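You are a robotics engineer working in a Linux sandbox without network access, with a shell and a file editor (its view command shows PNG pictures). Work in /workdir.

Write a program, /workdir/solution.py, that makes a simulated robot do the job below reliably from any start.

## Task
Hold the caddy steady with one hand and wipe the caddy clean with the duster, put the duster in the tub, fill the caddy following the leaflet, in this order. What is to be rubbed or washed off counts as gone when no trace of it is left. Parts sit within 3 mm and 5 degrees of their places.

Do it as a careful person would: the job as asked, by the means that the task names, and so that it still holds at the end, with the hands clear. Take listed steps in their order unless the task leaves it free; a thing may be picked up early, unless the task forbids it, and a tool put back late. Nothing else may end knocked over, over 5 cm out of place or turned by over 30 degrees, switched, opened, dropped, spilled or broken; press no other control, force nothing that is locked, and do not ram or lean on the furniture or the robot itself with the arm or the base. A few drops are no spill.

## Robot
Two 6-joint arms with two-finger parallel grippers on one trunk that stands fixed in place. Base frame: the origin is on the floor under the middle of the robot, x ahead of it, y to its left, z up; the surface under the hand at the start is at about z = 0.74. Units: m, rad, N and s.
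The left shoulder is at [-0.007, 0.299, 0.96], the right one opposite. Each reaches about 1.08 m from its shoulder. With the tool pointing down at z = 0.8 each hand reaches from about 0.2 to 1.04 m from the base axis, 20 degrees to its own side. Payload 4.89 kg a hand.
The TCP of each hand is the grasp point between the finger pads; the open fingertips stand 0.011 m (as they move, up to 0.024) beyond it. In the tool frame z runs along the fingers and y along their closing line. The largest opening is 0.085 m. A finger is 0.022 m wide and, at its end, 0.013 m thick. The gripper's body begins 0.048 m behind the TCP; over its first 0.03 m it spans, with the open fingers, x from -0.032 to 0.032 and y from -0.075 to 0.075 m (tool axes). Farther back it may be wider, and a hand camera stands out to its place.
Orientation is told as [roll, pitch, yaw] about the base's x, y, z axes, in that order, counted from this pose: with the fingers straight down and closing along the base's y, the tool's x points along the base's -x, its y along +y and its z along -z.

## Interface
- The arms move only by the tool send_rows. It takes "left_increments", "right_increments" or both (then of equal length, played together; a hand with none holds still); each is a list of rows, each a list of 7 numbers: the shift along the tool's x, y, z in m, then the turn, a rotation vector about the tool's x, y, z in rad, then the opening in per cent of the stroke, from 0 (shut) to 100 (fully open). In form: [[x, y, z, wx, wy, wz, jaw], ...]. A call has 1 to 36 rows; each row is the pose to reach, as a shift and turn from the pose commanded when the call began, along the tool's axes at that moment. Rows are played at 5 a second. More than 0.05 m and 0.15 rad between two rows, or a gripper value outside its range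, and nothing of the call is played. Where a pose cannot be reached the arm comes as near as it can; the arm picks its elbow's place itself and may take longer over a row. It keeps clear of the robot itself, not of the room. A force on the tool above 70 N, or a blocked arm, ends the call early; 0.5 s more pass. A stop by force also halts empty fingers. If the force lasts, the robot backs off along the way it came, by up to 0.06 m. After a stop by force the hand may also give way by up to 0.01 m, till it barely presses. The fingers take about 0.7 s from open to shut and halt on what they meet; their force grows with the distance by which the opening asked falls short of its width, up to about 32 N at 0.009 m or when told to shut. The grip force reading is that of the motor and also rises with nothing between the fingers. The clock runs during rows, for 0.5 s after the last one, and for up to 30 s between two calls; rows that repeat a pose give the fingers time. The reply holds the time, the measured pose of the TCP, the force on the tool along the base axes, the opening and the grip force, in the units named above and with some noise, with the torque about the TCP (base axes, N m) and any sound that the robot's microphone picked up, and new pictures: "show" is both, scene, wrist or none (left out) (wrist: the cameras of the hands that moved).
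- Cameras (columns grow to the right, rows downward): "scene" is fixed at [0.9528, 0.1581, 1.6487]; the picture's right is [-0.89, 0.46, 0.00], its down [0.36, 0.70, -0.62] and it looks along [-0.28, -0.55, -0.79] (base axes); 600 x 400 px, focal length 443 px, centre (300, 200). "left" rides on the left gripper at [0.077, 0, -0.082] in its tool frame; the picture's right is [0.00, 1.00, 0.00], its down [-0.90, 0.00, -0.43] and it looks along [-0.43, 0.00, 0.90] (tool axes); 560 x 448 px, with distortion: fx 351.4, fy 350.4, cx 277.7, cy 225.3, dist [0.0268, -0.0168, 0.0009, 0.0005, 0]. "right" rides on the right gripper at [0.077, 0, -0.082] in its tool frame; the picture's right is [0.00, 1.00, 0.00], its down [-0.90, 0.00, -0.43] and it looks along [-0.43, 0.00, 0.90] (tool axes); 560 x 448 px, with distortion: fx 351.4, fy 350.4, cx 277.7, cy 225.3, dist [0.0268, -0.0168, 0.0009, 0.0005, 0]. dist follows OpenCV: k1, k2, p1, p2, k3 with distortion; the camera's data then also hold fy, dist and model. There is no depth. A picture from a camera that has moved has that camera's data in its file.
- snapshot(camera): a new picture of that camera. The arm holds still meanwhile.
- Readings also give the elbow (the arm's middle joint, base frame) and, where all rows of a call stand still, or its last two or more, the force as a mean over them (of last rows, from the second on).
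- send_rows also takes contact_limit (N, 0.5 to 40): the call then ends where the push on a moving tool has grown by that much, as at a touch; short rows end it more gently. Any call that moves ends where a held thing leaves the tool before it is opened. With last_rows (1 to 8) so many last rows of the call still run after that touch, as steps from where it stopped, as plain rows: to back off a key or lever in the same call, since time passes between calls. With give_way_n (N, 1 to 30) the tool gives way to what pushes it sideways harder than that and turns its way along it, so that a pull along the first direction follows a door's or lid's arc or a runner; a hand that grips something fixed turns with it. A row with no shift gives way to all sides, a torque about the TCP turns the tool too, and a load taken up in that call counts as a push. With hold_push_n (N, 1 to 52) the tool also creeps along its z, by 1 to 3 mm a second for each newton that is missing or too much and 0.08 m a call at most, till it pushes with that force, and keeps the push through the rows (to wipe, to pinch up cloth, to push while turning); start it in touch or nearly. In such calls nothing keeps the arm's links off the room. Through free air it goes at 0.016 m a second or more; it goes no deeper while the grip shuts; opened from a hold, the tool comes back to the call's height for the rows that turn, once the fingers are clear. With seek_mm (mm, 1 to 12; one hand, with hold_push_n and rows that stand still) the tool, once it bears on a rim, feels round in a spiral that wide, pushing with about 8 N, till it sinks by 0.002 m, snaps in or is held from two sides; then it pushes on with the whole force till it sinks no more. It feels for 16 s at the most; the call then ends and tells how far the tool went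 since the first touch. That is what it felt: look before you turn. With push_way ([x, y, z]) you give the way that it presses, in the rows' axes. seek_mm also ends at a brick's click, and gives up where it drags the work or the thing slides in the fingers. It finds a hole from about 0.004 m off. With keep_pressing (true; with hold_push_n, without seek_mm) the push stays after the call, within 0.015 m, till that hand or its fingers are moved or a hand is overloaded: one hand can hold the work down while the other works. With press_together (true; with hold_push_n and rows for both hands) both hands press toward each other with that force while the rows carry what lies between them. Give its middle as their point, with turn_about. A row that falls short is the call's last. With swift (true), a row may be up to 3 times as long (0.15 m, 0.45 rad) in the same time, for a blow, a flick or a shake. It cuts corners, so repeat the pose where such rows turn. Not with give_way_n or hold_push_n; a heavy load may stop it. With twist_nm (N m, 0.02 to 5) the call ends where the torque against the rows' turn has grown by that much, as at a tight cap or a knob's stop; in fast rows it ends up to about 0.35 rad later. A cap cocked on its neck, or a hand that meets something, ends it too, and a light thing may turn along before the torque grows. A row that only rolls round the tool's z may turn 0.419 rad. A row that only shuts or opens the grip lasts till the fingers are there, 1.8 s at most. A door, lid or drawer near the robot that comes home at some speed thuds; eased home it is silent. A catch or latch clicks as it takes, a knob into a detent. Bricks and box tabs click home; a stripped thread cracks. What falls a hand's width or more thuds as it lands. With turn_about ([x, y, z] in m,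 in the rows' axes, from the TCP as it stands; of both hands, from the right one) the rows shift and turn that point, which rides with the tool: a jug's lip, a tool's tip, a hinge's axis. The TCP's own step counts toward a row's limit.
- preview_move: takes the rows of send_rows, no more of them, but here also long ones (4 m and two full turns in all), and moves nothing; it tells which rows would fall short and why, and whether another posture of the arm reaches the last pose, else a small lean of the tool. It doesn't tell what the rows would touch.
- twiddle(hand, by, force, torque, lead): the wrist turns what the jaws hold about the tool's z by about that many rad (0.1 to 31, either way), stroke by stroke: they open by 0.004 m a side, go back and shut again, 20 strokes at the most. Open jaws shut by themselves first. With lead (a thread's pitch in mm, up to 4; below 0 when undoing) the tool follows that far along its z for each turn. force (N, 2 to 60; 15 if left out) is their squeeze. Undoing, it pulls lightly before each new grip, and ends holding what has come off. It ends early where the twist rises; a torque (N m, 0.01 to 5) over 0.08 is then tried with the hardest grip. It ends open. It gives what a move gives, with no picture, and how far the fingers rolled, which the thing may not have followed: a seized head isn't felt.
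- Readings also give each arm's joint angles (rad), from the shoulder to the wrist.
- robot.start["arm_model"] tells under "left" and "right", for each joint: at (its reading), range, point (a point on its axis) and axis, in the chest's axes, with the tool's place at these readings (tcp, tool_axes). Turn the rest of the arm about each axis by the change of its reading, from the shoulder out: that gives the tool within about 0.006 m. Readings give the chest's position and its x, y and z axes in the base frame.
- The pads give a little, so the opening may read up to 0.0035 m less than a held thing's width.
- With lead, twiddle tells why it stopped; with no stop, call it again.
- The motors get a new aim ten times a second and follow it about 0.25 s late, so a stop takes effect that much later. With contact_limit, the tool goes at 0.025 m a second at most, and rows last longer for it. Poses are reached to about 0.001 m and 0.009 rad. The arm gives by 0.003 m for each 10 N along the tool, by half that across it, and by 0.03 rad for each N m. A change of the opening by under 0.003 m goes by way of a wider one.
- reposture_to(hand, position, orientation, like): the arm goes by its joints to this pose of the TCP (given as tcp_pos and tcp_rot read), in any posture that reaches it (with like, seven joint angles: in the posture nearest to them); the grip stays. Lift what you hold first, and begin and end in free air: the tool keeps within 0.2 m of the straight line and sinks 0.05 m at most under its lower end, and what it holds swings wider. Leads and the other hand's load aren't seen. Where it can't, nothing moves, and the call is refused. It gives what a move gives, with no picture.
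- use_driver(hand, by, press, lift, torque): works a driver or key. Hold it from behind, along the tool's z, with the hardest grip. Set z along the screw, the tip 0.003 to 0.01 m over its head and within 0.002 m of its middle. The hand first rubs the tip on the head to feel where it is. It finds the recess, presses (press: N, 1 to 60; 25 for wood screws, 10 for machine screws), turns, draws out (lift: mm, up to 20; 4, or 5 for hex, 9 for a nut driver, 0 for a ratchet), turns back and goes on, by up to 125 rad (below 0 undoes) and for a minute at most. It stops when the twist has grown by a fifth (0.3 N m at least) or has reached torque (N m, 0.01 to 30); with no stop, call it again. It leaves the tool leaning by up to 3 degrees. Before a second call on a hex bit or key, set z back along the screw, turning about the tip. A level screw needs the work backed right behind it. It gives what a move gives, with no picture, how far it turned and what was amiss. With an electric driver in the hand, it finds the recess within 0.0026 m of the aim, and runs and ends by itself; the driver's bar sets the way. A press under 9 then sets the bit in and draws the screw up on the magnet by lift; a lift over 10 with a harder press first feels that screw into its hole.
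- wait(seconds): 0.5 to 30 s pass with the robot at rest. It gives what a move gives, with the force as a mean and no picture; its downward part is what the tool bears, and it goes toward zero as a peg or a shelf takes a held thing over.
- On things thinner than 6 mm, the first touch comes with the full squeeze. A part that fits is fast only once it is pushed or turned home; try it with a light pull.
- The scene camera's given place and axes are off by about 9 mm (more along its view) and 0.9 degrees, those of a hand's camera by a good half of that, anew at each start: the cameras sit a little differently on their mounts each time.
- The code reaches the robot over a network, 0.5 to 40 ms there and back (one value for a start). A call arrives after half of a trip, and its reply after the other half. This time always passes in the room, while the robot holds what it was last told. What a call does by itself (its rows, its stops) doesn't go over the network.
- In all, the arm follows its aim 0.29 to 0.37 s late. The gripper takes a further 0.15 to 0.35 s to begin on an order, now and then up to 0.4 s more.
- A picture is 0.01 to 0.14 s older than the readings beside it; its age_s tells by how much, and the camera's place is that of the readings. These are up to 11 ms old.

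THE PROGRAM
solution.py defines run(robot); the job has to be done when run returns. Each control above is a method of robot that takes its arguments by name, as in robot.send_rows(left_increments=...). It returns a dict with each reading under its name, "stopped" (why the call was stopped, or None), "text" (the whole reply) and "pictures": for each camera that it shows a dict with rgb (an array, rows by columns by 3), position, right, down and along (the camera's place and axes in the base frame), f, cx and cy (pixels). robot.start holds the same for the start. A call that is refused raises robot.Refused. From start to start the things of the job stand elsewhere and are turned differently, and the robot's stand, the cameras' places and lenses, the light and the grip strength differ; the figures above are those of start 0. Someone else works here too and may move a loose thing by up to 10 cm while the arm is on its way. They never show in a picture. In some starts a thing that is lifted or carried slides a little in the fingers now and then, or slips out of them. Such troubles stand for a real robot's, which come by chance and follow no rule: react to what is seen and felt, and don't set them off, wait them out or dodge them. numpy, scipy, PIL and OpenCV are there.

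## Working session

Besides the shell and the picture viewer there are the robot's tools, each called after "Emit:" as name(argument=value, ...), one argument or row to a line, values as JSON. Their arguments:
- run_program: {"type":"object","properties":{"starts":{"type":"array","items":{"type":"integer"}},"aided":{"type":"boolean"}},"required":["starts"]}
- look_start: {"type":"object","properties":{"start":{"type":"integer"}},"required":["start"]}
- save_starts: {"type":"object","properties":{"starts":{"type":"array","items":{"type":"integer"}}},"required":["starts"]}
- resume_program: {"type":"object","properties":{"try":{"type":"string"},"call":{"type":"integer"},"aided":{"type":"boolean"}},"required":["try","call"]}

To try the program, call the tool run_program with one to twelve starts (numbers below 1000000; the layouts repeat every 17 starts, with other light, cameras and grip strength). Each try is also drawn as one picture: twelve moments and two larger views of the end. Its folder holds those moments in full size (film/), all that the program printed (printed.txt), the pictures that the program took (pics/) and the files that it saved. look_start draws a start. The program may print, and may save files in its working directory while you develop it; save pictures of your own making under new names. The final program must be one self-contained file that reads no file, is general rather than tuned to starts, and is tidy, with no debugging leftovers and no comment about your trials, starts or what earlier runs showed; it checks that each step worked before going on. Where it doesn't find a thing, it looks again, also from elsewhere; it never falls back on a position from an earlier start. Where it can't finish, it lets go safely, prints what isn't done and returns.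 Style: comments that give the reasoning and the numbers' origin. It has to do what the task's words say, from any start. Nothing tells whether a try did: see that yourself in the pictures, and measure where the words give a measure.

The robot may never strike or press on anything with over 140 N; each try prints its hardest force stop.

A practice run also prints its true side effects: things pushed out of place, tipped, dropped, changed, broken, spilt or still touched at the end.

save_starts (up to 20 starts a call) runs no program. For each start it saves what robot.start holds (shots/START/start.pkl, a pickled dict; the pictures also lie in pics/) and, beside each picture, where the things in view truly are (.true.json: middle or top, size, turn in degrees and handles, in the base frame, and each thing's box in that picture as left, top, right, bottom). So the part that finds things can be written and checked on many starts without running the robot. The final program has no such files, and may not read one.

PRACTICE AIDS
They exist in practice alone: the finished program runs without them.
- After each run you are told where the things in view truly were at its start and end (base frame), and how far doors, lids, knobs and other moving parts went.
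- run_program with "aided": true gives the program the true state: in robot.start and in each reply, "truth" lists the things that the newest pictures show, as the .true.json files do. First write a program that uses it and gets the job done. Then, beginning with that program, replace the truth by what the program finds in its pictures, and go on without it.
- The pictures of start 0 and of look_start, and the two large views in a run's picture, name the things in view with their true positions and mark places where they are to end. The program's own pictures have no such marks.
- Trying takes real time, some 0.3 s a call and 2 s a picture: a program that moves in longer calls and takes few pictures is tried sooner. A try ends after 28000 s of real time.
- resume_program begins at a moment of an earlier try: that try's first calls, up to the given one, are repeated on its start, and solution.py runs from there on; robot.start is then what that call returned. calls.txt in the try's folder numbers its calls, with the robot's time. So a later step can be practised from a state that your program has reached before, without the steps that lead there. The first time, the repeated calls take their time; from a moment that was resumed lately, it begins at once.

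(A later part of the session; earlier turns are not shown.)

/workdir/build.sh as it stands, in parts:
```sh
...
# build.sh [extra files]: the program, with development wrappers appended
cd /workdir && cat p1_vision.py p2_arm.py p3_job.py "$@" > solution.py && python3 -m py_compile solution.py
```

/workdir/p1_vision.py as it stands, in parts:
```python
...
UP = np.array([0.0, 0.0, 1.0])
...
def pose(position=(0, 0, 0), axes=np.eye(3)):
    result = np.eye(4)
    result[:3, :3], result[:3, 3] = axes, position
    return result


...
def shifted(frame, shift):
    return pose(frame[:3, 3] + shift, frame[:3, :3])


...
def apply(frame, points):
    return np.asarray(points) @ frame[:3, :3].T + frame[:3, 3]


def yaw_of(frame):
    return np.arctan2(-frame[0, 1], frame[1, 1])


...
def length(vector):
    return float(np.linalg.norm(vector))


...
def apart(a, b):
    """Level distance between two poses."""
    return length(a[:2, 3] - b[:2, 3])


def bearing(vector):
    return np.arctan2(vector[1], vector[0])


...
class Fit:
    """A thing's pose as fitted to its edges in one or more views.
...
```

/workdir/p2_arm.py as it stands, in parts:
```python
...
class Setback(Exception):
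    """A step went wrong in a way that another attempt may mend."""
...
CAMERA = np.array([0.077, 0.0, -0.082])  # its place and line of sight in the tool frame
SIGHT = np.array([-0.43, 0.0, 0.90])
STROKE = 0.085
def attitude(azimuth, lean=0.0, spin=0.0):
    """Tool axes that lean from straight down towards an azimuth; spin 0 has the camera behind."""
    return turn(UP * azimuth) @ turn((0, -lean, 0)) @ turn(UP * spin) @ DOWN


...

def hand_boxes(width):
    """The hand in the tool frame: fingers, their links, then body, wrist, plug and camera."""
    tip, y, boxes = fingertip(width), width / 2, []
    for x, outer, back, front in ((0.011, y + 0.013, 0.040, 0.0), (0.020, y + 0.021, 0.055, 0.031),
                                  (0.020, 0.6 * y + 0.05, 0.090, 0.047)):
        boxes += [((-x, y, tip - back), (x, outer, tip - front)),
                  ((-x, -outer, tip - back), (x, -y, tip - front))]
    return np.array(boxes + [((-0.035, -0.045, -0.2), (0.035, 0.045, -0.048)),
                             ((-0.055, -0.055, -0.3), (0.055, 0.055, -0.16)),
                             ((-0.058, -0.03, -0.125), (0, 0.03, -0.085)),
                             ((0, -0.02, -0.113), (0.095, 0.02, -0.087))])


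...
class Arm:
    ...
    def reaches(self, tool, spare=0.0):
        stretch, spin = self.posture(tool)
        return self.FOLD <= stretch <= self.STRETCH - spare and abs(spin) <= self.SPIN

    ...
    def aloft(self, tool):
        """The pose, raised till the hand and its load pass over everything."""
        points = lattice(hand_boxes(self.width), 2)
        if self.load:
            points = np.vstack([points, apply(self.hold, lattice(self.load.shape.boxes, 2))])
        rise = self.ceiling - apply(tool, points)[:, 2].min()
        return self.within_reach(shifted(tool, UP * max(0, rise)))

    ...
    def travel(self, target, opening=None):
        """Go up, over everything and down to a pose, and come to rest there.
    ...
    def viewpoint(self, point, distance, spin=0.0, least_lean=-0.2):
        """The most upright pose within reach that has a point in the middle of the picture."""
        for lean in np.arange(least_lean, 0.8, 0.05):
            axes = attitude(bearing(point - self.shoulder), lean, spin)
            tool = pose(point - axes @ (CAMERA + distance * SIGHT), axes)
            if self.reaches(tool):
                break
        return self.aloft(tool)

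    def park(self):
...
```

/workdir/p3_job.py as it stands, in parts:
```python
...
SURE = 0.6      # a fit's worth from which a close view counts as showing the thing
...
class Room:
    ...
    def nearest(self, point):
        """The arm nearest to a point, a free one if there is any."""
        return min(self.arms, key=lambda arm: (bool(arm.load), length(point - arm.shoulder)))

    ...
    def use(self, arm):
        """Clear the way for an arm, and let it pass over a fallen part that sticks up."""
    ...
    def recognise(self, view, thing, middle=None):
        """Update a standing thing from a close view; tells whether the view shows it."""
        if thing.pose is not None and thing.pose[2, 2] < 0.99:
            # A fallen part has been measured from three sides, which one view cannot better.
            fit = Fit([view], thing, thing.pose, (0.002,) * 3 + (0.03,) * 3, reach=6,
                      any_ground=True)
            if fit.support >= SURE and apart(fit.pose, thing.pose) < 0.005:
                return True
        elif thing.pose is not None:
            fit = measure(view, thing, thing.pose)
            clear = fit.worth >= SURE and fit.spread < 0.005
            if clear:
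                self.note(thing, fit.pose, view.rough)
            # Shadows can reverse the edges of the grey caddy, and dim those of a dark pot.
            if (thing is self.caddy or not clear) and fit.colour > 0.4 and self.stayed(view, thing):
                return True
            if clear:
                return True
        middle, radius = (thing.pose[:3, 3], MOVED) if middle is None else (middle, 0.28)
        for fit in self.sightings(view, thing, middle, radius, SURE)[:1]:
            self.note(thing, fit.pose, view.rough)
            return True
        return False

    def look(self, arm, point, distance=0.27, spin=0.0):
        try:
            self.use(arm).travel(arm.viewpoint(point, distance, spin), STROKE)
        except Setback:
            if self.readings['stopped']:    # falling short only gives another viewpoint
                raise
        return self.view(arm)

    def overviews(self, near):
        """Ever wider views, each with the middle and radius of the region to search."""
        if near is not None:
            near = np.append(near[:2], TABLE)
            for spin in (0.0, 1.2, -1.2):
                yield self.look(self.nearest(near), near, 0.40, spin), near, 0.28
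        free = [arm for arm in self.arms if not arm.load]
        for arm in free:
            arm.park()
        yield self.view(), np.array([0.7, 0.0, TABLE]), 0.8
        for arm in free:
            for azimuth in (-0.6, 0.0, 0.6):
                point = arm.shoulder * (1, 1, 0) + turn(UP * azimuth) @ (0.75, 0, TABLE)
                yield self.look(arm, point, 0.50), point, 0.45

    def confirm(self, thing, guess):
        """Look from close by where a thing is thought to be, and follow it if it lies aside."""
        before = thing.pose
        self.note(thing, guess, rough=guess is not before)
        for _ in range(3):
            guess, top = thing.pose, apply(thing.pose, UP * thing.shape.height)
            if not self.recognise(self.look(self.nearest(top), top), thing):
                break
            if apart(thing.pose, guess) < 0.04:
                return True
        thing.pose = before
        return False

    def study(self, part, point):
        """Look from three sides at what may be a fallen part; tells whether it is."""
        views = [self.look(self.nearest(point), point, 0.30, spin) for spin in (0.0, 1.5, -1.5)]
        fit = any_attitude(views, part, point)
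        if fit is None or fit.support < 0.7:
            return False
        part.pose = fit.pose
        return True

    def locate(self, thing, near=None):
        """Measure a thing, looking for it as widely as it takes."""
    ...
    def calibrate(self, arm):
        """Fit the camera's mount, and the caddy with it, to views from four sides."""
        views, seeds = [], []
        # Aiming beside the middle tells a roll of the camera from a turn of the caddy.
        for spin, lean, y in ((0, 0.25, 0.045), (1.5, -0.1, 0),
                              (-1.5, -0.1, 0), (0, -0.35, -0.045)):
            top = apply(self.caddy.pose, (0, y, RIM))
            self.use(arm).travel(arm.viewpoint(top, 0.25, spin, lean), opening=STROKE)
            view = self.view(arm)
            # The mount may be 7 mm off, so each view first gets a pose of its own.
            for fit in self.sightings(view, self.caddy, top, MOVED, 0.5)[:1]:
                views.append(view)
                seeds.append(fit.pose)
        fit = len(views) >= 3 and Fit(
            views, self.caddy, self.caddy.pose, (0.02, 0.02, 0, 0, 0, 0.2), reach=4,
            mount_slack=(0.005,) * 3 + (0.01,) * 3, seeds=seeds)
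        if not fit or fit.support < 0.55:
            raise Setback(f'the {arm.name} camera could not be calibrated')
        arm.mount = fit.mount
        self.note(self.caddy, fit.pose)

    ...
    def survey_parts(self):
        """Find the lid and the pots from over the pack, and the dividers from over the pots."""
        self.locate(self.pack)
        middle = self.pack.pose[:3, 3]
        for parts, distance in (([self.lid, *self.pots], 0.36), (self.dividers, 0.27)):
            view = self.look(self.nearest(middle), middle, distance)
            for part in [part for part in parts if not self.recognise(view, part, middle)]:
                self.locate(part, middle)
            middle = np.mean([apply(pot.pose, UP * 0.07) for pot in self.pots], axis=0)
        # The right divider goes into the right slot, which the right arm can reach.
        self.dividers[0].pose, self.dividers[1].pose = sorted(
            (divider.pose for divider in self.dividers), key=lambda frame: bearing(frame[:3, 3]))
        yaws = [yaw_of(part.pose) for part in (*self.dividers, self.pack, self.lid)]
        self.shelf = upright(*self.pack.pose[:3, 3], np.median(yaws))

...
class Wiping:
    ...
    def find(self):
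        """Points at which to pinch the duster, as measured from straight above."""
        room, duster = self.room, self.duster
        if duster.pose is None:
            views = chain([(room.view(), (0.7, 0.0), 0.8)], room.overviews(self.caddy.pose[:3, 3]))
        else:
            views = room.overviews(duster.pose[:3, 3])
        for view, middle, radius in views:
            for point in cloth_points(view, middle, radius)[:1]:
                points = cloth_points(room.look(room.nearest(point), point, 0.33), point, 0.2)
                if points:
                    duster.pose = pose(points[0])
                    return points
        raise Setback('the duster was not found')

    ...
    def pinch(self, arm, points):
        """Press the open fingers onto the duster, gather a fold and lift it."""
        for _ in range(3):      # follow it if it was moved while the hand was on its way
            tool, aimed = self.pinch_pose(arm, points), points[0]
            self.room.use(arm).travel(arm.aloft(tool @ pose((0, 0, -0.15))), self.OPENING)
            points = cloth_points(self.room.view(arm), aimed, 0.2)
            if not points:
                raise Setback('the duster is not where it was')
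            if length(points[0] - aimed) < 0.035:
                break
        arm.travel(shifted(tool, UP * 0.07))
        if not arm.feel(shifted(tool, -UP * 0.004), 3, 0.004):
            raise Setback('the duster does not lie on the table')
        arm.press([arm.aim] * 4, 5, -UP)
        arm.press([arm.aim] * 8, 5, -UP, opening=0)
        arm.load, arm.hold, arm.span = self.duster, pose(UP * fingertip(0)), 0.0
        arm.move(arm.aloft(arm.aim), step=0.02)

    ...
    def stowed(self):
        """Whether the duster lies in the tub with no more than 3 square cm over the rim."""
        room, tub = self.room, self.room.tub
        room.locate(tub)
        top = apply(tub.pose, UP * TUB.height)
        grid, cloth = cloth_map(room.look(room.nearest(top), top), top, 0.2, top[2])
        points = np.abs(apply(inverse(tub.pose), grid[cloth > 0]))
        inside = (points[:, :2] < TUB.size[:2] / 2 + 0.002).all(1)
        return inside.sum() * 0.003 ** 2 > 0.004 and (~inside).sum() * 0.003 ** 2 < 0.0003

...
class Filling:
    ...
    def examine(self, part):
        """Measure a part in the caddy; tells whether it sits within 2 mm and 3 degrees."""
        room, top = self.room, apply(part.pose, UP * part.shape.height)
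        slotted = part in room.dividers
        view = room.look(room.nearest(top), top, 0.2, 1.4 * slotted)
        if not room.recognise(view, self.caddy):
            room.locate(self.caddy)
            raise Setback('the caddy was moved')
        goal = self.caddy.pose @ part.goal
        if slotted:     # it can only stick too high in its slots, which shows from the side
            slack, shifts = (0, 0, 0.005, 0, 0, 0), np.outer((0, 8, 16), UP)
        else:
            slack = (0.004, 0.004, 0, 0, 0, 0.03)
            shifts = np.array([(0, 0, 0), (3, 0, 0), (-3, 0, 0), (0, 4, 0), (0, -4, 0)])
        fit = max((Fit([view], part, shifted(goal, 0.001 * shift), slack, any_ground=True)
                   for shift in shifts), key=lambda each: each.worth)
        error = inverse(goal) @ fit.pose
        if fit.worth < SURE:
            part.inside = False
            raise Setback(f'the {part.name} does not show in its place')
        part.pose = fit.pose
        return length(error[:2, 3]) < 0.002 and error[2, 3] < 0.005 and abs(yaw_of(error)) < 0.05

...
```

```bash
cd /workdir; grep -h "check divider" runs/02[0-2]_*/log.txt | awk '{print $(NF-3),$(NF-2),$(NF-1),$NF}' | tr '\n' ';' | cut -c1-3000; echo; grep -B3 "check divider" runs/022_start16/log.txt | head -40; grep -h "check divider" runs/01[0-9]_*/log.txt | sed 's/.*check divider//' | tr '\n' ';' | cut -c1-3000
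```

```text
[ 0. -0. 1.4];True [-0. -0. -0.];[ 0. -0. 1.1];[ 0. -0. -0.3];True [-0. -0. 0.4];True [-0. 0. 0.5];[ 0. -0. -1.5];False [-0. -0. 6.4];False [-0. 0. 7.1];False [-0. 0. 6.];False [-0. 0. 6.1];[ 0. -0. 6.5];False [-0. -0. 6.];False [-0. -0. 5.7];[ 0. -0. 6.];[ 0. -0. 6.];[ 0. -0. 6.3];[ 0. -0. 5.4];False [0. 0. 6.];False [0. 0. 5.1];True [0. 0. 3.8];True [0. 0. 0.7];True [0. 0. 0.6];True [-0. 0. 1.];[ 0. 0. -0.3];True [-0. -0. -0.2];True [-0. 0. 1.1];True [-0. -0. 1.4];[ 0. 0. -4.8];

[ 374.1 1375s c159]   fit v46 <genexpr> divider (639.7 -332.4 742.0 | 0.0 0.0 35.8) d (-0.0 0.0 -1.5 | 0.0 0.0 -0.0) sup 1.00 sh 0.26 col 1.00 w 1.00 sp 1.57
[ 374.1 1375s c159]   fit v46 <genexpr> divider (639.7 -332.4 743.1 | 0.0 0.0 35.8) d (-0.0 0.0 -8.4 | 0.0 0.0 -0.0) sup 1.00 sh 0.26 col 1.00 w 1.00 sp 1.62
[ 374.1 1375s c159]   fit v46 <genexpr> divider (639.7 -332.4 744.5 | 0.0 0.0 35.8) d (-0.0 0.0 -15.0 | 0.0 0.0 -0.0) sup 1.00 sh 0.28 col 1.00 w 1.00 sp 1.78
[ 374.1 1375s c159]   check divider True [ 0.  -0.  -1.5]
--
[ 444.3 1448s c196]   fit v55 <genexpr> divider (699.3 -289.3 749.9 | 0.0 0.0 35.8) d (-0.0 0.0 6.4 | 0.0 0.0 -0.0) sup 1.00 sh 0.28 col 0.90 w 1.00 sp 1.79
[ 444.3 1448s c196]   fit v55 <genexpr> divider (699.3 -289.3 751.1 | 0.0 0.0 35.8) d (-0.0 0.0 -0.4 | 0.0 0.0 -0.0) sup 0.94 sh 0.30 col 0.90 w 0.94 sp 1.75
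[ 444.3 1448s c196]   fit v55 <genexpr> divider (699.3 -289.3 752.3 | 0.0 0.0 35.8) d (-0.0 0.0 -7.2 | 0.0 0.0 -0.0) sup 0.94 sh 0.30 col 0.90 w 0.94 sp 1.78
[ 444.3 1448s c196]   check divider False [-0.  -0.   6.4]
--
[ 466.6 1467s c205]   fit v56 <genexpr> divider (699.2 -289.3 750.6 | 0.0 0.0 35.8) d (-0.0 -0.0 7.1 | 0.0 0.0 -0.0) sup 1.00 sh 0.30 col 0.90 w 1.00 sp 1.88
[ 466.6 1467s c205]   fit v56 <genexpr> divider (699.2 -289.3 751.8 | 0.0 0.0 35.8) d (-0.0 -0.0 0.3 | 0.0 0.0 -0.0) sup 0.94 sh 0.30 col 0.90 w 0.94 sp 1.83
[ 466.6 1467s c205]   fit v56 <genexpr> divider (699.2 -289.3 753.1 | 0.0 0.0 35.8) d (-0.0 -0.0 -6.4 | 0.0 0.0 -0.0) sup 0.94 sh 0.33 col 0.87 w 0.94 sp 1.88
[ 466.6 1467s c205]   check divider False [-0.   0.   7.1]
--
[ 489.0 1485s c214]   fit v57 <genexpr> divider (699.2 -289.3 749.5 | 0.0 0.0 35.8) d (-0.0 0.0 6.0 | 0.0 0.0 -0.0) sup 1.00 sh 0.28 col 0.90 w 1.00 sp 1.92
[ 489.0 1485s c214]   fit v57 <genexpr> divider (699.2 -289.3 750.9 | 0.0 0.0 35.8) d (-0.0 0.0 -0.6 | 0.0 0.0 -0.0) sup 1.00 sh 0.30 col 0.90 w 1.00 sp 1.86
[ 489.0 1485s c214]   fit v57 <genexpr> divider (699.2 -289.3 752.3 | 0.0 0.0 35.8) d (-0.0 0.0 -7.2 | 0.0 0.0 -0.0) sup 0.94 sh 0.30 col 0.90 w 0.94 sp 1.93
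[ 489.0 1485s c214]   check divider False [-0.  0.  6.]
--
[ 511.1 1504s c223]   fit v58 <genexpr> divider (699.2 -289.3 749.6 | 0.0 0.0 35.8) d (-0.0 -0.0 6.1 | 0.0 0.0 -0.0) sup 1.00 sh 0.28 col 0.90 w 1.00 sp 1.72
[ 511.1 1504s c223]   fit v58 <genexpr> divider (699.2 -289.3 750.7 | 0.0 0.0 35.8) d (-0.0 -0.0 -0.8 | 0.0 0.0 -0.0) sup 1.00 sh 0.30 col 0.90 w 1.00 sp 1.69
[ 511.1 1504s c223]   fit v58 <genexpr> divider (699.2 -289.3 751.8 | 0.0 0.0 35.8) d (-0.0 -0.0 -7.7 | 0.0 0.0 -0.0) sup 1.00 sh 0.30 col 0.90 w 1.00 sp 1.73
[ 511.1 1504s c223]   check divider False [-0.   0.   6.1]
--
[ 533.4 1523s c232]   fit v59 <genexpr> divider (699.4 -289.5 750.0 | 0.0 0.0 35.8) d (-0.0 0.0 6.5 | 0.0 0.0 -0.0) sup 1.00 sh 0.30 col 0.90 w 1.00 sp 1.84
[ 533.4 1523s c232]   fit v59 <genexpr> divider (699.4 -289.5 751.2 | 0.0 0.0 35.8) d (-0.0 0.0 -0.3 | 0.0 0.0 -0.0) sup 1.00 sh 0.32 col 0.90 w 1.00 sp 1.78
[ 533.4 1523s c232]   fit v59 <genexpr> divider (699.4 -289.5 752.5 | 0.0 0.0 35.8) d (-0.0 0.0 -7.0 | 0.0 0.0 -0.0) sup 1.00 sh 0.32 col 0.89 w 1.00 sp 1.83
[ 533.4 1523s c232]   check divider False [ 0.  -0.   6.5]
--
[ 557.0 1544s c242]   fit v61 <genexpr> divider (699.4 -289.6 749.5 | 0.0 0.0 35.8) d (-0.0 0.0 6.0 | 0.0 0.0 0.0) sup 1.00 sh 0.29 col 0.90 w 1.00 sp 2.04
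[ 557.0 1544s c242]   fit v61 <genexpr> divider (699.4 -289.6 751.3 | 0.0 0.0 35.8) d (-0.0 0.0 -0.2 | 0.0 0.0 0.0) sup 0.95 sh 0.32 col 0.90 w 0.95 sp 2.00
[ 557.0 1544s c242]   fit v61 <genexpr> divider (699.4 -289.6 753.1 | 0.0 0.0 35.8) d (-0.0 0.0 -6.4 | 0.0 0.0 0.0) sup 0.95 sh 0.33 col 0.90 w 0.95 sp 2.05
[ 557.0 1544s c242]   check divider False [-0. -0.  6.]
--
[ 579.6 1563s c251]   fit v62 <genexpr> divider (699.5 -289.3 749.2 | 0.0 0.0 35.8) d (-0.0 0.0 5.7 | 0.0 0.0 0.0) sup 1.00 sh 0.28 col 0.91 w 1.00 sp 1.75
[ 579.6 1563s c251]   fit v62 <genexpr> divider (699.5 -289.3 750.3 | 0.0 0.0 35.8) d (-0.0 0.0 -1.2 | 0.0 0.0 0.0) sup 1.00 sh 0.30 col 0.90 w 1.00 sp 1.74
[ 579.6 1563s c251]   fit v62 <genexpr> divider (699.5 -289.3 751.6 | 0.0 0.0 35.8) d (-0.0 0.0 -7.9 | 0.0 0.0 0.0) sup 1.00 sh 0.30 col 0.90 w 1.00 sp 1.79
[ 579.6 1563s c251]   check divider False [-0.  -0.   5.7]
--
 [ 0. -0.  0.] [ 0.  0. -0.] 0.5 0.65 1.0 0.64; [ 0.   0.  -0.5] [0. 0. 0.] 0.5 0.65 1.0 0.63; [-0.   0.   1.5] [ 0.  0. -0.] 1.0 0.26 1.0 1.37; [ 0.  -0.   2.9] [0. 0. 0.] 1.0 0.26 1.0 1.67; [ 0.  -0.   2.1] [0. 0. 0.] 1.0 0.26 1.0 1.48; [-0.   0.   2.9] [ 0.  0. -0.] 1.0 0.26 1.0 1.62; [-0.  0.  2.] [ 0.  0. -0.] 1.0 0.26 1.0 1.5; [0.  0.  2.3] [ 0.  0. -0.] 1.0 0.26 1.0 1.48; [0.  0.  1.7] [0. 0. 0.] 1.0 0.26 1.0 1.51; [0. 0. 2.] [0. 0. 0.] 1.0 0.26 1.0 1.69; [0.  0.  2.6] [0. 0. 0.] 1.0 0.26 1.0 1.65; [-0.   0.   3.1] [ 0.  0. -0.] 1.0 0.26 1.0 1.63; [-0.   0.   3.6] [0. 0. 0.] 1.0 0.28 1.0 1.66; [0.  0.  3.1] [0. 0. 0.] 1.0 0.26 1.0 1.63; [0.  0.  4.1] [0. 0. 0.] 1.0 0.28 1.0 1.64; [ 0. -0.  4.] [ 0.  0. -0.] 1.0 0.28 1.0 1.67; [-0.  -0.   3.6] [0. 0. 0.] 1.0 0.28 1.0 1.73; [ 0.  -0.   3.7] [0. 0. 0.] 1.0 0.28 1.0 1.58; [-0.  -0.   2.7] [0. 0. 0.] 1.0 0.28 1.0 1.53; [ 0.  -0.   4.4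] [ 0.  0. -0.] 1.0 0.28 1.0 1.61; [ 0.  -0.   3.7] [0. 0. 0.] 1.0 0.29 1.0 1.71; [ 0.   0.  -1.6] [ 0.  0. -0.] 1.0 0.39 1.0 3.54; [-0.   0.  -1.8] [ 0.  0. -0.] 1.0 0.25 1.0 2.69; [ 0.   0.  -2.6] [0. 0. 0.] 0.94 0.26 1.0 1.03; [-0.   0.  -1.7] [ 0.  0. -0.] 0.94 0.25 1.0 0.96; [ 0.  -0.   0.7] [  0.   0. 180.] 1.0 0.26 1.0 1.06; [ 0.   0.  -1.5] [0. 0. 0.] 1.0 0.25 1.0 3.18; [-0.  -0.   0.2] [0. 0. 0.] 1.0 0.41 1.0 3.57; [-0.  -0.   3.7] [0. 0. 0.] 1.0 0.26 1.0 1.63; [-0.  -0.   4.2] [ 0.  0. -0.] 0.89 0.29 0.97 1.98; [0.  0.  4.5] [0. 0. 0.] 1.0 0.28 0.95 1.89; [ 0. -0.  4.] [0. 0. 0.] 1.0 0.28 1.0 1.84; [0.  0.  3.9] [0. 0. 0.] 1.0 0.28 1.0 1.8; [0.  0.  4.2] [ 0.  0. -0.] 0.95 0.29 1.0 1.87; [ 0.  -0.   4.3] [0. 0. 0.] 1.0 0.28 1.0 1.77; [-0.   0.   3.9] [0. 0. 0.] 1.0 0.28 1.0 1.69; [0. 0. 4.] [ 0.  0. -0.] 1.0 0.28 1.0 1.81; [ 0.  -0.   4.4] [0. 0. 0.] 1.0 0.28 0.97 1.79; [-0.  -0.   4.5] [0. 0. 0.] 1.0 0.28 0.99 1.83; [0.  0.  4.4] [0. 0. 0.] 0.94 0.28 1.0 1.88; [0.  0.  1.3] [ 0.  0. -0.] 0.97 0.41 1.0 3.79; [-0.  -0.   0.6] [0. 0. 0.] 1.0 0.41 1.0 3.57; [-0.  -0.   4.2] [ 0.  0. -0.] 1.0 0.28 1.0 1.41; [ 0.  -0.   4.5] [ 0.  0. -0.] 1.0 0.28 0.99 1.49; [ 0.  -0.   5.3] [ 0.  0. -0.] 1.0 0.28 0.93 1.45; [ 0.  -0.   5.3] [ 0.  0. -0.] 1.0 0.28 0.96 1.58; [-0.   0.   5.4] [ 0.  0. -0.] 1.0 0.28 0.9 1.46; [-0.  -0.   5.4] [ 0.  0. -0.] 1.0 0.28 0.92 1.46; [0.  0.  5.6] [ 0.  0. -0.] 1.0 0.29 0.95 1.5; [0.  0.  5.1] [ 0.  0. -0.] 1.0 0.28 0.97 1.43; [ 0.  -0.   5.4] [ 0.  0. -0.] 1.0 0.28 0.99 1.47; [ 0. -0.  5.] [ 0.  0. -0.] 1.0 0.28 0.98 1.26; [ 0.  -0.   5.4] [ 0.  0. -0.] 0.94 0.28 0.99 1.45; [ 0.  -0.   5.3] [ 0.  0. -0.] 1.0 0.28 1.0 1.58; [-0.  -0.   3.8] [0. 0. 0.] 0.72 0.28 1.0 3.48; [-0.  -0.   3.3] [0. 0. 0.] 0.72 0.26 1.0 3.6; [-0.  -0.   3.7] [ 0.  0.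 -0.] 0.78 0.28 1.0 3.51; [0.  0.  3.3] [0. 0. 0.] 0.72 0.26 1.0 3.62; [0.  0.  2.6] [0. 0. 0.] 0.89 0.28 1.0 3.75; [-0.  -0.   3.7] [ 0.  0. -0.] 0.79 0.29 1.0 3.52; [-0.  -0.   2.7] [ 0.  0. -0.] 0.61 0.26 1.0 3.74; [ 0.  -0.   3.1] [0. 0. 0.] 0.78 0.26 1.0 3.67; [ 0.  -0.   3.2] [0. 0. 0.] 0.74 0
```

```bash
cd /workdir; for i in 1 2 3; do cp p${i}_*.py my/p${i}_c.py; done; python3 - <<'E'
import re
def sub(f, a, b):
    s = open(f).read(); assert s.count(a) == 1, (f, a, s.count(a)); open(f, 'w').write(s.replace(a, b))
sub('p2_arm.py', '''def hand_boxes(width):''', '''def camera_on(point, distance, axes):
    """The tool pose that has a point in the middle of the picture, this far from the camera."""
    return pose(point - axes @ (CAMERA + distance * SIGHT), axes)


def hand_boxes(width):''')
sub('p2_arm.py', '''            axes = attitude(bearing(point - self.shoulder), lean, spin)
            tool = pose(point - axes @ (CAMERA + distance * SIGHT), axes)
            if self.reaches(tool):
                break
        return self.aloft(tool)
''', '''            tool = camera_on(point, distance, attitude(bearing(point - self.shoulder), lean, spin))
            if self.reaches(tool):
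                break
        return tool
''')
sub('p3_job.py', '''    def look(self, arm, point, distance=0.27, spin=0.0):
        try:
            self.use(arm).travel(arm.viewpoint(point, distance, spin), STROKE)
        except Setback:
            if self.readings['stopped']:    # falling short only gives another viewpoint
                raise
        return self.view(arm)
''', '''    def look_from(self, arm, tool):
        try:
            self.use(arm).travel(arm.aloft(tool), STROKE)
        except Setback:
            if self.readings['stopped']:    # falling short only gives another viewpoint
                raise
        return self.view(arm)

    def look_at(self, point, distance=0.27, spin=0.0):
        arm = self.nearest(point)
        return self.look_from(arm, arm.viewpoint(point, distance, spin))
''')
sub('p3_job.py', 'self.look(self.nearest(near), near, 0.40, spin)', 'self.look_at(near, 0.40, spin)')
sub('p3_job.py', 'self.look(arm, point, 0.50), point', 'self.look_from(arm, arm.viewpoint(point, 0.50)), point')
sub('p3_job.py', 'self.look(self.nearest(top), top), thing', 'self.look_at(top), thing')
sub('p3_job.py', 'self.look(self.nearest(point), point, 0.30, spin)', 'self.look_at(point, 0.30, spin)')
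sub('p3_job.py', '''            self.use(arm).travel(arm.viewpoint(top, 0.25, spin, lean), opening=STROKE)
            view = self.view(arm)
''', '''            view = self.look_from(arm, arm.viewpoint(top, 0.25, spin, lean))
''')
sub('p3_job.py', 'self.look(self.nearest(middle), middle, distance)', 'self.look_at(middle, distance)')
sub('p3_job.py', 'room.look(room.nearest(point), point, 0.33)', 'room.look_at(point, 0.33)')
sub('p3_job.py', 'room.look(room.nearest(top), top), top', 'room.look_at(top), top')
sub('p3_job.py', '''            self.room.use(arm).travel(
                arm.aloft(pose(middle - axes @ (CAMERA + 0.21 * SIGHT), axes)), STROKE)
            view, before = self.room.view(arm), self.caddy.pose
''', '''            view, before = self.room.look_from(arm, camera_on(middle, 0.21, axes)), self.caddy.pose
''')
sub('p3_job.py', '''        slotted = part in room.dividers
        view = room.look(room.nearest(top), top, 0.2, 1.4 * slotted)
        if not room.recognise(view, self.caddy):
            room.locate(self.caddy)
            raise Setback('the caddy was moved')
        goal = self.caddy.pose @ part.goal
        if slotted:     # it can only stick too high in its slots, which shows from the side
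            slack, shifts = (0, 0, 0.005, 0, 0, 0), np.outer((0, 8, 16), UP)
        else:
            slack = (0.004, 0.004, 0, 0, 0, 0.03)
            shifts = np.array([(0, 0, 0), (3, 0, 0), (-3, 0, 0), (0, 4, 0), (0, -4, 0)])
''', '''        if part in room.dividers:
            # It can only stick too high in its slots, which shows from 40 degrees to its side.
            arm = room.nearest(top)
            axes = attitude(yaw_of(self.caddy.pose) - arm.side * np.pi / 2, 0.25)
            view = room.look_from(arm, camera_on(top, 0.22, axes))
            slack, shifts = (0, 0, 0.005, 0, 0, 0), np.outer((0, 6, 12, 18), UP)
        else:
            view, slack = room.look_at(top, 0.2), (0.004, 0.004, 0, 0, 0, 0.03)
            shifts = np.array([(0, 0, 0), (3, 0, 0), (-3, 0, 0), (0, 4, 0), (0, -4, 0)])
        if not room.recognise(view, self.caddy):
            room.locate(self.caddy)
            raise Setback('the caddy was moved')
        goal = self.caddy.pose @ part.goal
''')
sub('p3_job.py', 'error[2, 3] < 0.005 and', 'error[2, 3] < 0.003 and')
sub('p3_job.py', '''            # A fallen part has been measured from three sides, which one view cannot better.
            fit = Fit([view], thing, thing.pose, (0.002,) * 3 + (0.03,) * 3, reach=6,
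                      any_ground=True)
            if fit.support >= SURE and apart(fit.pose, thing.pose) < 0.005:
                return True
''', '''            # Of a fallen part, one view only tells well how far it has rolled or slid.
            fit = Fit([view], thing, thing.pose, (0.003, 0.003, 0.002) + (0.03,) * 3, reach=6,
                      any_ground=True)
            shift = apply(fit.pose - thing.pose, thing.shape.middle) * (1, 1, 0)
            if fit.support >= SURE and length(shift) < 0.007:
                thing.pose = shifted(thing.pose, shift)
                return True
''')
E
grep -n "look(" p3_job.py skip.py drop.py dropd.py dev.py; awk 'length>100' p?_*.py; cat skip.py; cat drop.py cfg.py; ./build.sh dev.py
```

```text
_job = job
def job(*a):
    s = _job(*a); return s[:1] + s[3:-1]

# ---- development only: let go of parts on purpose, to practise on fallen ones
import zlib
_RNG = []
DROPS = {}
_ar = Arm.run
def _droprun(self, poses, opening=None, step=0.04, twist=0.135, **options):
    if not _RNG: _RNG.append(np.random.default_rng(zlib.crc32(np.asarray(self.robot.start['pictures']['scene']['rgb']).tobytes()) + SEED))
    rng, part = _RNG[0], self.load
    if part and sys._getframe(2).f_code.co_name == 'travel' and len(poses) > 9 and id(part) not in DROPS:
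        DROPS[id(part)] = rng.random() < CHANCE.get(part.name.split()[-1], 0)
        if DROPS[id(part)]:
            rows = subdivide([self.aim, *poses], step, twist)
            k = int(rng.integers(1, 7 if part.name == 'divider' and rng.random() < 0.6 else len(rows) - 2)); _print('DROP', part.name); _p('DROP', part.name, k, len(rows))
            head = rows[:max(1, k - 2)]; _ar(self, head[:-3] or head[:1], step=0.045) if len(head) > 4 else None
            rest = rows[max(0, len(head) - 3) if len(head) > 4 else 0:k + 3]
            moves = [inverse(self.aim) @ r for r in rest]
            jaws = [0] * (len(rest) - 4) + [min(100, 100 * (self.width + 0.014) / STROKE)] * 4
            self.robot.send_rows(**{self.name + '_increments': [[*m[:3, 3].tolist(), *turn_of(m).tolist(), j] for m, j in zip(moves, jaws[-len(rest):])]})
            self.aim = rest[-1]
            return _ar(self, [self.aim], opening=0)
    return _ar(self, poses, opening, step, twist, **options)
Arm.run = _droprun
SEED = 3; CHANCE = dict(divider=0.5, pack=0.15, lid=0.15, pot=0.35)
```

Emit:
run_program(
  starts=[17,26,33,18,20,22,23,29],
  aided=true,
)

```text
start 17: the program ran to its end; ended at 559 s after 273 calls; force stops 0; side effects: none; picture: runs/023_start17/film.png
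truly, at the start (base frame, m): caddy middle [0.708, -0.338, 0.781], turned -131.0 degrees; duster middle [0.883, -0.141, 0.747]; duster tub top [0.96, -0.336, 0.744], turned -134.0 degrees; pocket divider middle [0.685, -0.674, 0.783], turned -136.0 degrees; pocket divider middle [0.623, -0.733, 0.783], turned -136.0 degrees; tissue pack middle [0.525, -0.574, 0.778], turned -135.0 degrees; slotted lid middle [0.461, -0.51, 0.76], turned -135.0 degrees; sugar pot middle [0.538, -0.709, 0.797], turned -136.0 degrees; stirrer pot middle [0.665, -0.588, 0.797], turned -136.0 degrees; toothpick pot middle [0.601, -0.649, 0.797], turned -136.0 degrees; tissue tray middle [0.492, -0.541, 0.746], turned -135.0 degrees; pot tray middle [0.621, -0.669, 0.75], turned -136.0 degrees
truly, at the end (base frame, m): caddy middle [0.709, -0.339, 0.781], turned -131.0 degrees; duster middle [0.972, -0.326, 0.768]; pocket divider middle [0.709, -0.291, 0.782], turned -41.0 degrees; pocket divider middle [0.661, -0.347, 0.782], turned -41.0 degrees; tissue pack middle [0.733, -0.359, 0.777], turned -130.0 degrees; slotted lid middle [0.733, -0.359, 0.823], turned -131.0 degrees; sugar pot middle [0.734, -0.262, 0.796], turned -132.0 degrees; stirrer pot middle [0.685, -0.318, 0.796], turned -131.0 degrees; toothpick pot middle [0.637, -0.375, 0.796], turned -132.0 degrees; tissue tray middle [0.492, -0.541, 0.746], turned -135.0 degrees; pot tray middle [0.621, -0.669, 0.75], turned -136.0 degrees
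Done.

start 26: the program ran to its end; ended at 746 s after 324 calls; force stops 0; side effects: none; picture: runs/023_start26/film.png
truly, at the start (base frame, m): caddy middle [0.704, -0.332, 0.781], turned -137.0 degrees; duster middle [0.883, -0.141, 0.747]; duster tub top [0.975, -0.316, 0.744], turned -131.0 degrees; pocket divider middle [0.68, -0.668, 0.783], turned -135.0 degrees; pocket divider middle [0.619, -0.729, 0.783], turned -135.0 degrees; tissue pack middle [0.525, -0.574, 0.778], turned -135.0 degrees; slotted lid middle [0.461, -0.51, 0.76], turned -135.0 degrees; sugar pot middle [0.533, -0.707, 0.797], turned -135.0 degrees; stirrer pot middle [0.658, -0.582, 0.797], turned -135.0 degrees; toothpick pot middle [0.596, -0.645, 0.797], turned -135.0 degrees; tissue tray middle [0.492, -0.541, 0.746], turned -135.0 degrees; pot tray middle [0.615, -0.664, 0.75], turned -135.0 degrees
truly, at the end (base frame, m): caddy middle [0.704, -0.331, 0.781], turned -137.0 degrees; duster middle [0.99, -0.301, 0.767]; pocket divider middle [0.709, -0.284, 0.782], turned -47.0 degrees; pocket divider middle [0.656, -0.334, 0.782], turned -47.0 degrees; tissue pack middle [0.726, -0.355, 0.777], turned -136.0 degrees; slotted lid middle [0.726, -0.354, 0.823], turned -137.0 degrees; sugar pot middle [0.533, -0.708, 0.797], turned -135.0 degrees; stirrer pot middle [0.506, -0.547, 0.77], turned 45.0 degrees; toothpick pot middle [0.628, -0.36, 0.796], turned -145.0 degrees; tissue tray middle [0.492, -0.541, 0.746], turned -135.0 degrees; pot tray middle [0.615, -0.665, 0.75], turned -135.0 degrees
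Setback: the orange pot slipped out of the right hand
Setback: the orange pot slipped out of the right hand
Setback: the left arm was stopped: out of reach
Setback: the left arm was stopped: out of reach
Setback: the left arm was stopped: out of reach
Setback: the left arm was stopped: out of reach
Not done: put in the orange pot, put in the green pot, check the lid, check the purple pot, check the orange pot, check the green pot, check the duster

start 33: the program ran to its end; ended at 573 s after 294 calls; force stops 0; side effects: none; picture: runs/023_start33/film.png
truly, at the start (base frame, m): caddy middle [0.687, -0.334, 0.781], turned -144.0 degrees; duster middle [0.883, -0.141, 0.747]; duster tub top [0.978, -0.329, 0.744], turned -134.0 degrees; pocket divider middle [0.691, -0.679, 0.783], turned -134.0 degrees; pocket divider middle [0.631, -0.741, 0.783], turned -134.0 degrees; tissue pack middle [0.527, -0.579, 0.778], turned -132.0 degrees; slotted lid middle [0.46, -0.518, 0.76], turned -132.0 degrees; sugar pot middle [0.545, -0.72, 0.797], turned -134.0 degrees; stirrer pot middle [0.668, -0.594, 0.797], turned -134.0 degrees; toothpick pot middle [0.606, -0.657, 0.797], turned -134.0 degrees; tissue tray middle [0.492, -0.548, 0.746], turned -132.0 degrees; pot tray middle [0.626, -0.676, 0.75], turned -134.0 degrees
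truly, at the end (base frame, m): caddy middle [0.73, -0.299, 0.781], turned -144.0 degrees; duster middle [0.969, -0.333, 0.769]; pocket divider middle [0.742, -0.252, 0.782], turned -54.0 degrees; pocket divider middle [0.682, -0.296, 0.782], turned -54.0 degrees; tissue pack middle [0.749, -0.324, 0.777], turned -143.0 degrees; slotted lid middle [0.749, -0.324, 0.823], turned -144.0 degrees; sugar pot middle [0.772, -0.23, 0.796], turned -145.0 degrees; stirrer pot middle [0.712, -0.273, 0.796], turned -144.0 degrees; toothpick pot middle [0.651, -0.318, 0.796], turned -144.0 degrees; tissue tray middle [0.492, -0.548, 0.746], turned -132.0 degrees; pot tray middle [0.626, -0.676, 0.75], turned -134.0 degrees
Setback: the caddy is not where it was
Done.

start 18: the program ran to its end; ended at 594 s after 276 calls; force stops 0; side effects: none; picture: runs/023_start18/film.png
truly, at the start (base frame, m): caddy middle [0.752, 0.224, 0.781], turned -88.0 degrees; duster middle [0.724, 0.524, 0.747]; duster tub top [0.923, 0.45, 0.744], turned -89.0 degrees; pocket divider middle [0.963, 0.008, 0.783], turned -90.0 degrees; pocket divider middle [0.963, -0.078, 0.783], turned -90.0 degrees; tissue pack middle [0.776, -0.035, 0.778], turned -89.0 degrees; slotted lid middle [0.685, -0.036, 0.76], turned -89.0 degrees; sugar pot middle [0.888, -0.124, 0.797], turned -90.0 degrees; stirrer pot middle [0.886, 0.052, 0.797], turned -90.0 degrees; toothpick pot middle [0.887, -0.036, 0.797], turned -90.0 degrees; tissue tray middle [0.729, -0.036, 0.746], turned -89.0 degrees
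truly, at the end (base frame, m): caddy middle [0.752, 0.224, 0.781], turned -88.0 degrees; duster middle [0.929, 0.446, 0.768]; pocket divider middle [0.721, 0.26, 0.782], turned 2.0 degrees; pocket divider middle [0.723, 0.186, 0.782], turned 2.0 degrees; tissue pack middle [0.784, 0.226, 0.777], turned -88.0 degrees; slotted lid middle [0.784, 0.225, 0.823], turned -88.0 degrees; sugar pot middle [0.718, 0.298, 0.796], turned -88.0 degrees; stirrer pot middle [0.721, 0.222, 0.796], turned -87.0 degrees; toothpick pot middle [0.722, 0.148, 0.796], turned -88.0 degrees
Done.

start 20: the program ran to its end; ended at 581 s after 275 calls; force stops 0; side effects: none; picture: runs/023_start20/film.png
truly, at the start (base frame, m): caddy middle [0.748, 0.259, 0.781], turned -92.0 degrees; duster middle [0.724, 0.524, 0.747]; duster tub top [0.91, 0.463, 0.744], turned -89.0 degrees; pocket divider middle [0.962, 0.016, 0.783], turned -92.0 degrees; pocket divider middle [0.958, -0.07, 0.783], turned -92.0 degrees; tissue pack middle [0.777, -0.035, 0.778], turned -90.0 degrees; slotted lid middle [0.686, -0.035, 0.76], turned -90.0 degrees; sugar pot middle [0.881, -0.112, 0.797], turned -92.0 degrees; stirrer pot middle [0.888, 0.064, 0.797], turned -92.0 degrees; toothpick pot middle [0.884, -0.024, 0.797], turned -92.0 degrees
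truly, at the end (base frame, m): caddy middle [0.748, 0.258, 0.781], turned -92.0 degrees; duster middle [0.915, 0.456, 0.768]; tissue pack middle [0.78, 0.258, 0.777], turned -91.0 degrees; slotted lid middle [0.78, 0.257, 0.823], turned -92.0 degrees; sugar pot middle [0.718, 0.333, 0.796], turned -94.0 degrees; stirrer pot middle [0.717, 0.26, 0.796], turned -93.0 degrees; toothpick pot middle [0.714, 0.185, 0.796], turned -93.0 degrees
Done.

start 22: the program ran to its end; ended at 589 s after 279 calls; force stops 0; side effects: none; picture: runs/023_start22/film.png
truly, at the start (base frame, m): caddy middle [0.726, 0.27, 0.781], turned -102.0 degrees; duster middle [0.724, 0.524, 0.747]; duster tub top [0.906, 0.471, 0.744], turned -90.0 degrees; pocket divider middle [0.953, 0.008, 0.783], turned -90.0 degrees; pocket divider middle [0.953, -0.078, 0.783], turned -90.0 degrees; tissue pack middle [0.777, -0.035, 0.778], turned -90.0 degrees; slotted lid middle [0.686, -0.035, 0.76], turned -90.0 degrees; sugar pot middle [0.877, -0.123, 0.797], turned -90.0 degrees; stirrer pot middle [0.877, 0.053, 0.797], turned -90.0 degrees; toothpick pot middle [0.877, -0.035, 0.797], turned -90.0 degrees; tissue tray middle [0.73, -0.035, 0.746], turned -90.0 degrees
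truly, at the end (base frame, m): caddy middle [0.727, 0.271, 0.781], turned -102.0 degrees; duster middle [0.91, 0.463, 0.768]; pocket divider middle [0.705, 0.313, 0.782], turned -12.0 degrees; pocket divider middle [0.69, 0.241, 0.782], turned -12.0 degrees; tissue pack middle [0.758, 0.264, 0.777], turned -102.0 degrees; slotted lid middle [0.758, 0.265, 0.823], turned -102.0 degrees; sugar pot middle [0.712, 0.349, 0.796], turned -102.0 degrees; stirrer pot middle [0.697, 0.276, 0.796], turned -102.0 degrees; toothpick pot middle [0.681, 0.204, 0.796], turned -102.0 degrees
Done.

start 23: the program ran to its end; ended at 610 s after 283 calls; force stops 0; side effects: none; picture: runs/023_start23/film.png
truly, at the start (base frame, m): caddy middle [0.741, 0.289, 0.781], turned -81.0 degrees; duster middle [0.724, 0.524, 0.747]; duster tub top [0.92, 0.448, 0.744], turned -91.0 degrees; pocket divider middle [0.953, 0.008, 0.783], turned -90.0 degrees; pocket divider middle [0.953, -0.078, 0.783], turned -90.0 degrees; tissue pack middle [0.777, -0.035, 0.778], turned -90.0 degrees; slotted lid middle [0.686, -0.035, 0.76], turned -90.0 degrees; sugar pot middle [0.877, -0.123, 0.797], turned -90.0 degrees; stirrer pot middle [0.877, 0.053, 0.797], turned -90.0 degrees; toothpick pot middle [0.877, -0.035, 0.797], turned -90.0 degrees
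truly, at the end (base frame, m): caddy middle [0.738, 0.287, 0.781], turned -81.0 degrees; duster middle [0.924, 0.445, 0.769]; pocket divider middle [0.713, 0.246, 0.782], turned 9.0 degrees; tissue pack middle [0.769, 0.292, 0.777], turned -81.0 degrees; slotted lid middle [0.769, 0.291, 0.823], turned -81.0 degrees; sugar pot middle [0.696, 0.356, 0.796], turned -81.0 degrees; stirrer pot middle [0.707, 0.283, 0.796], turned -80.0 degrees; toothpick pot middle [0.718, 0.208, 0.796], turned -80.0 degrees
Done.

start 29: the program ran to its end; ended at 595 s after 281 calls; force stops 0; side effects: none; picture: runs/023_start29/film.png
truly, at the start (base frame, m): caddy middle [0.737, 0.249, 0.781], turned -70.0 degrees; duster middle [0.724, 0.524, 0.747]; duster tub top [0.923, 0.452, 0.744], turned -90.0 degrees; pocket divider middle [0.953, 0.008, 0.783], turned -90.0 degrees; pocket divider middle [0.953, -0.078, 0.783], turned -90.0 degrees; tissue pack middle [0.777, -0.035, 0.778], turned -90.0 degrees; slotted lid middle [0.686, -0.035, 0.76], turned -90.0 degrees; sugar pot middle [0.877, -0.123, 0.797], turned -90.0 degrees; stirrer pot middle [0.877, 0.053, 0.797], turned -90.0 degrees; toothpick pot middle [0.877, -0.035, 0.797], turned -90.0 degrees; tissue tray middle [0.73, -0.035, 0.746], turned -90.0 degrees; tub middle [0.923, 0.452, 0.767], turned -90.0 degrees
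truly, at the end (base frame, m): caddy middle [0.739, 0.25, 0.781], turned -70.0 degrees; duster middle [0.926, 0.45, 0.771]; pocket divider middle [0.698, 0.274, 0.782], turned -160.0 degrees; pocket divider middle [0.723, 0.204, 0.782], turned 20.0 degrees; tissue pack middle [0.768, 0.261, 0.777], turned -70.0 degrees; slotted lid middle [0.768, 0.26, 0.823], turned -70.0 degrees; sugar pot middle [0.684, 0.309, 0.796], turned -71.0 degrees; stirrer pot middle [0.71, 0.239, 0.796], turned -70.0 degrees; toothpick pot middle [0.734, 0.169, 0.796], turned -71.0 degrees
Done.
```

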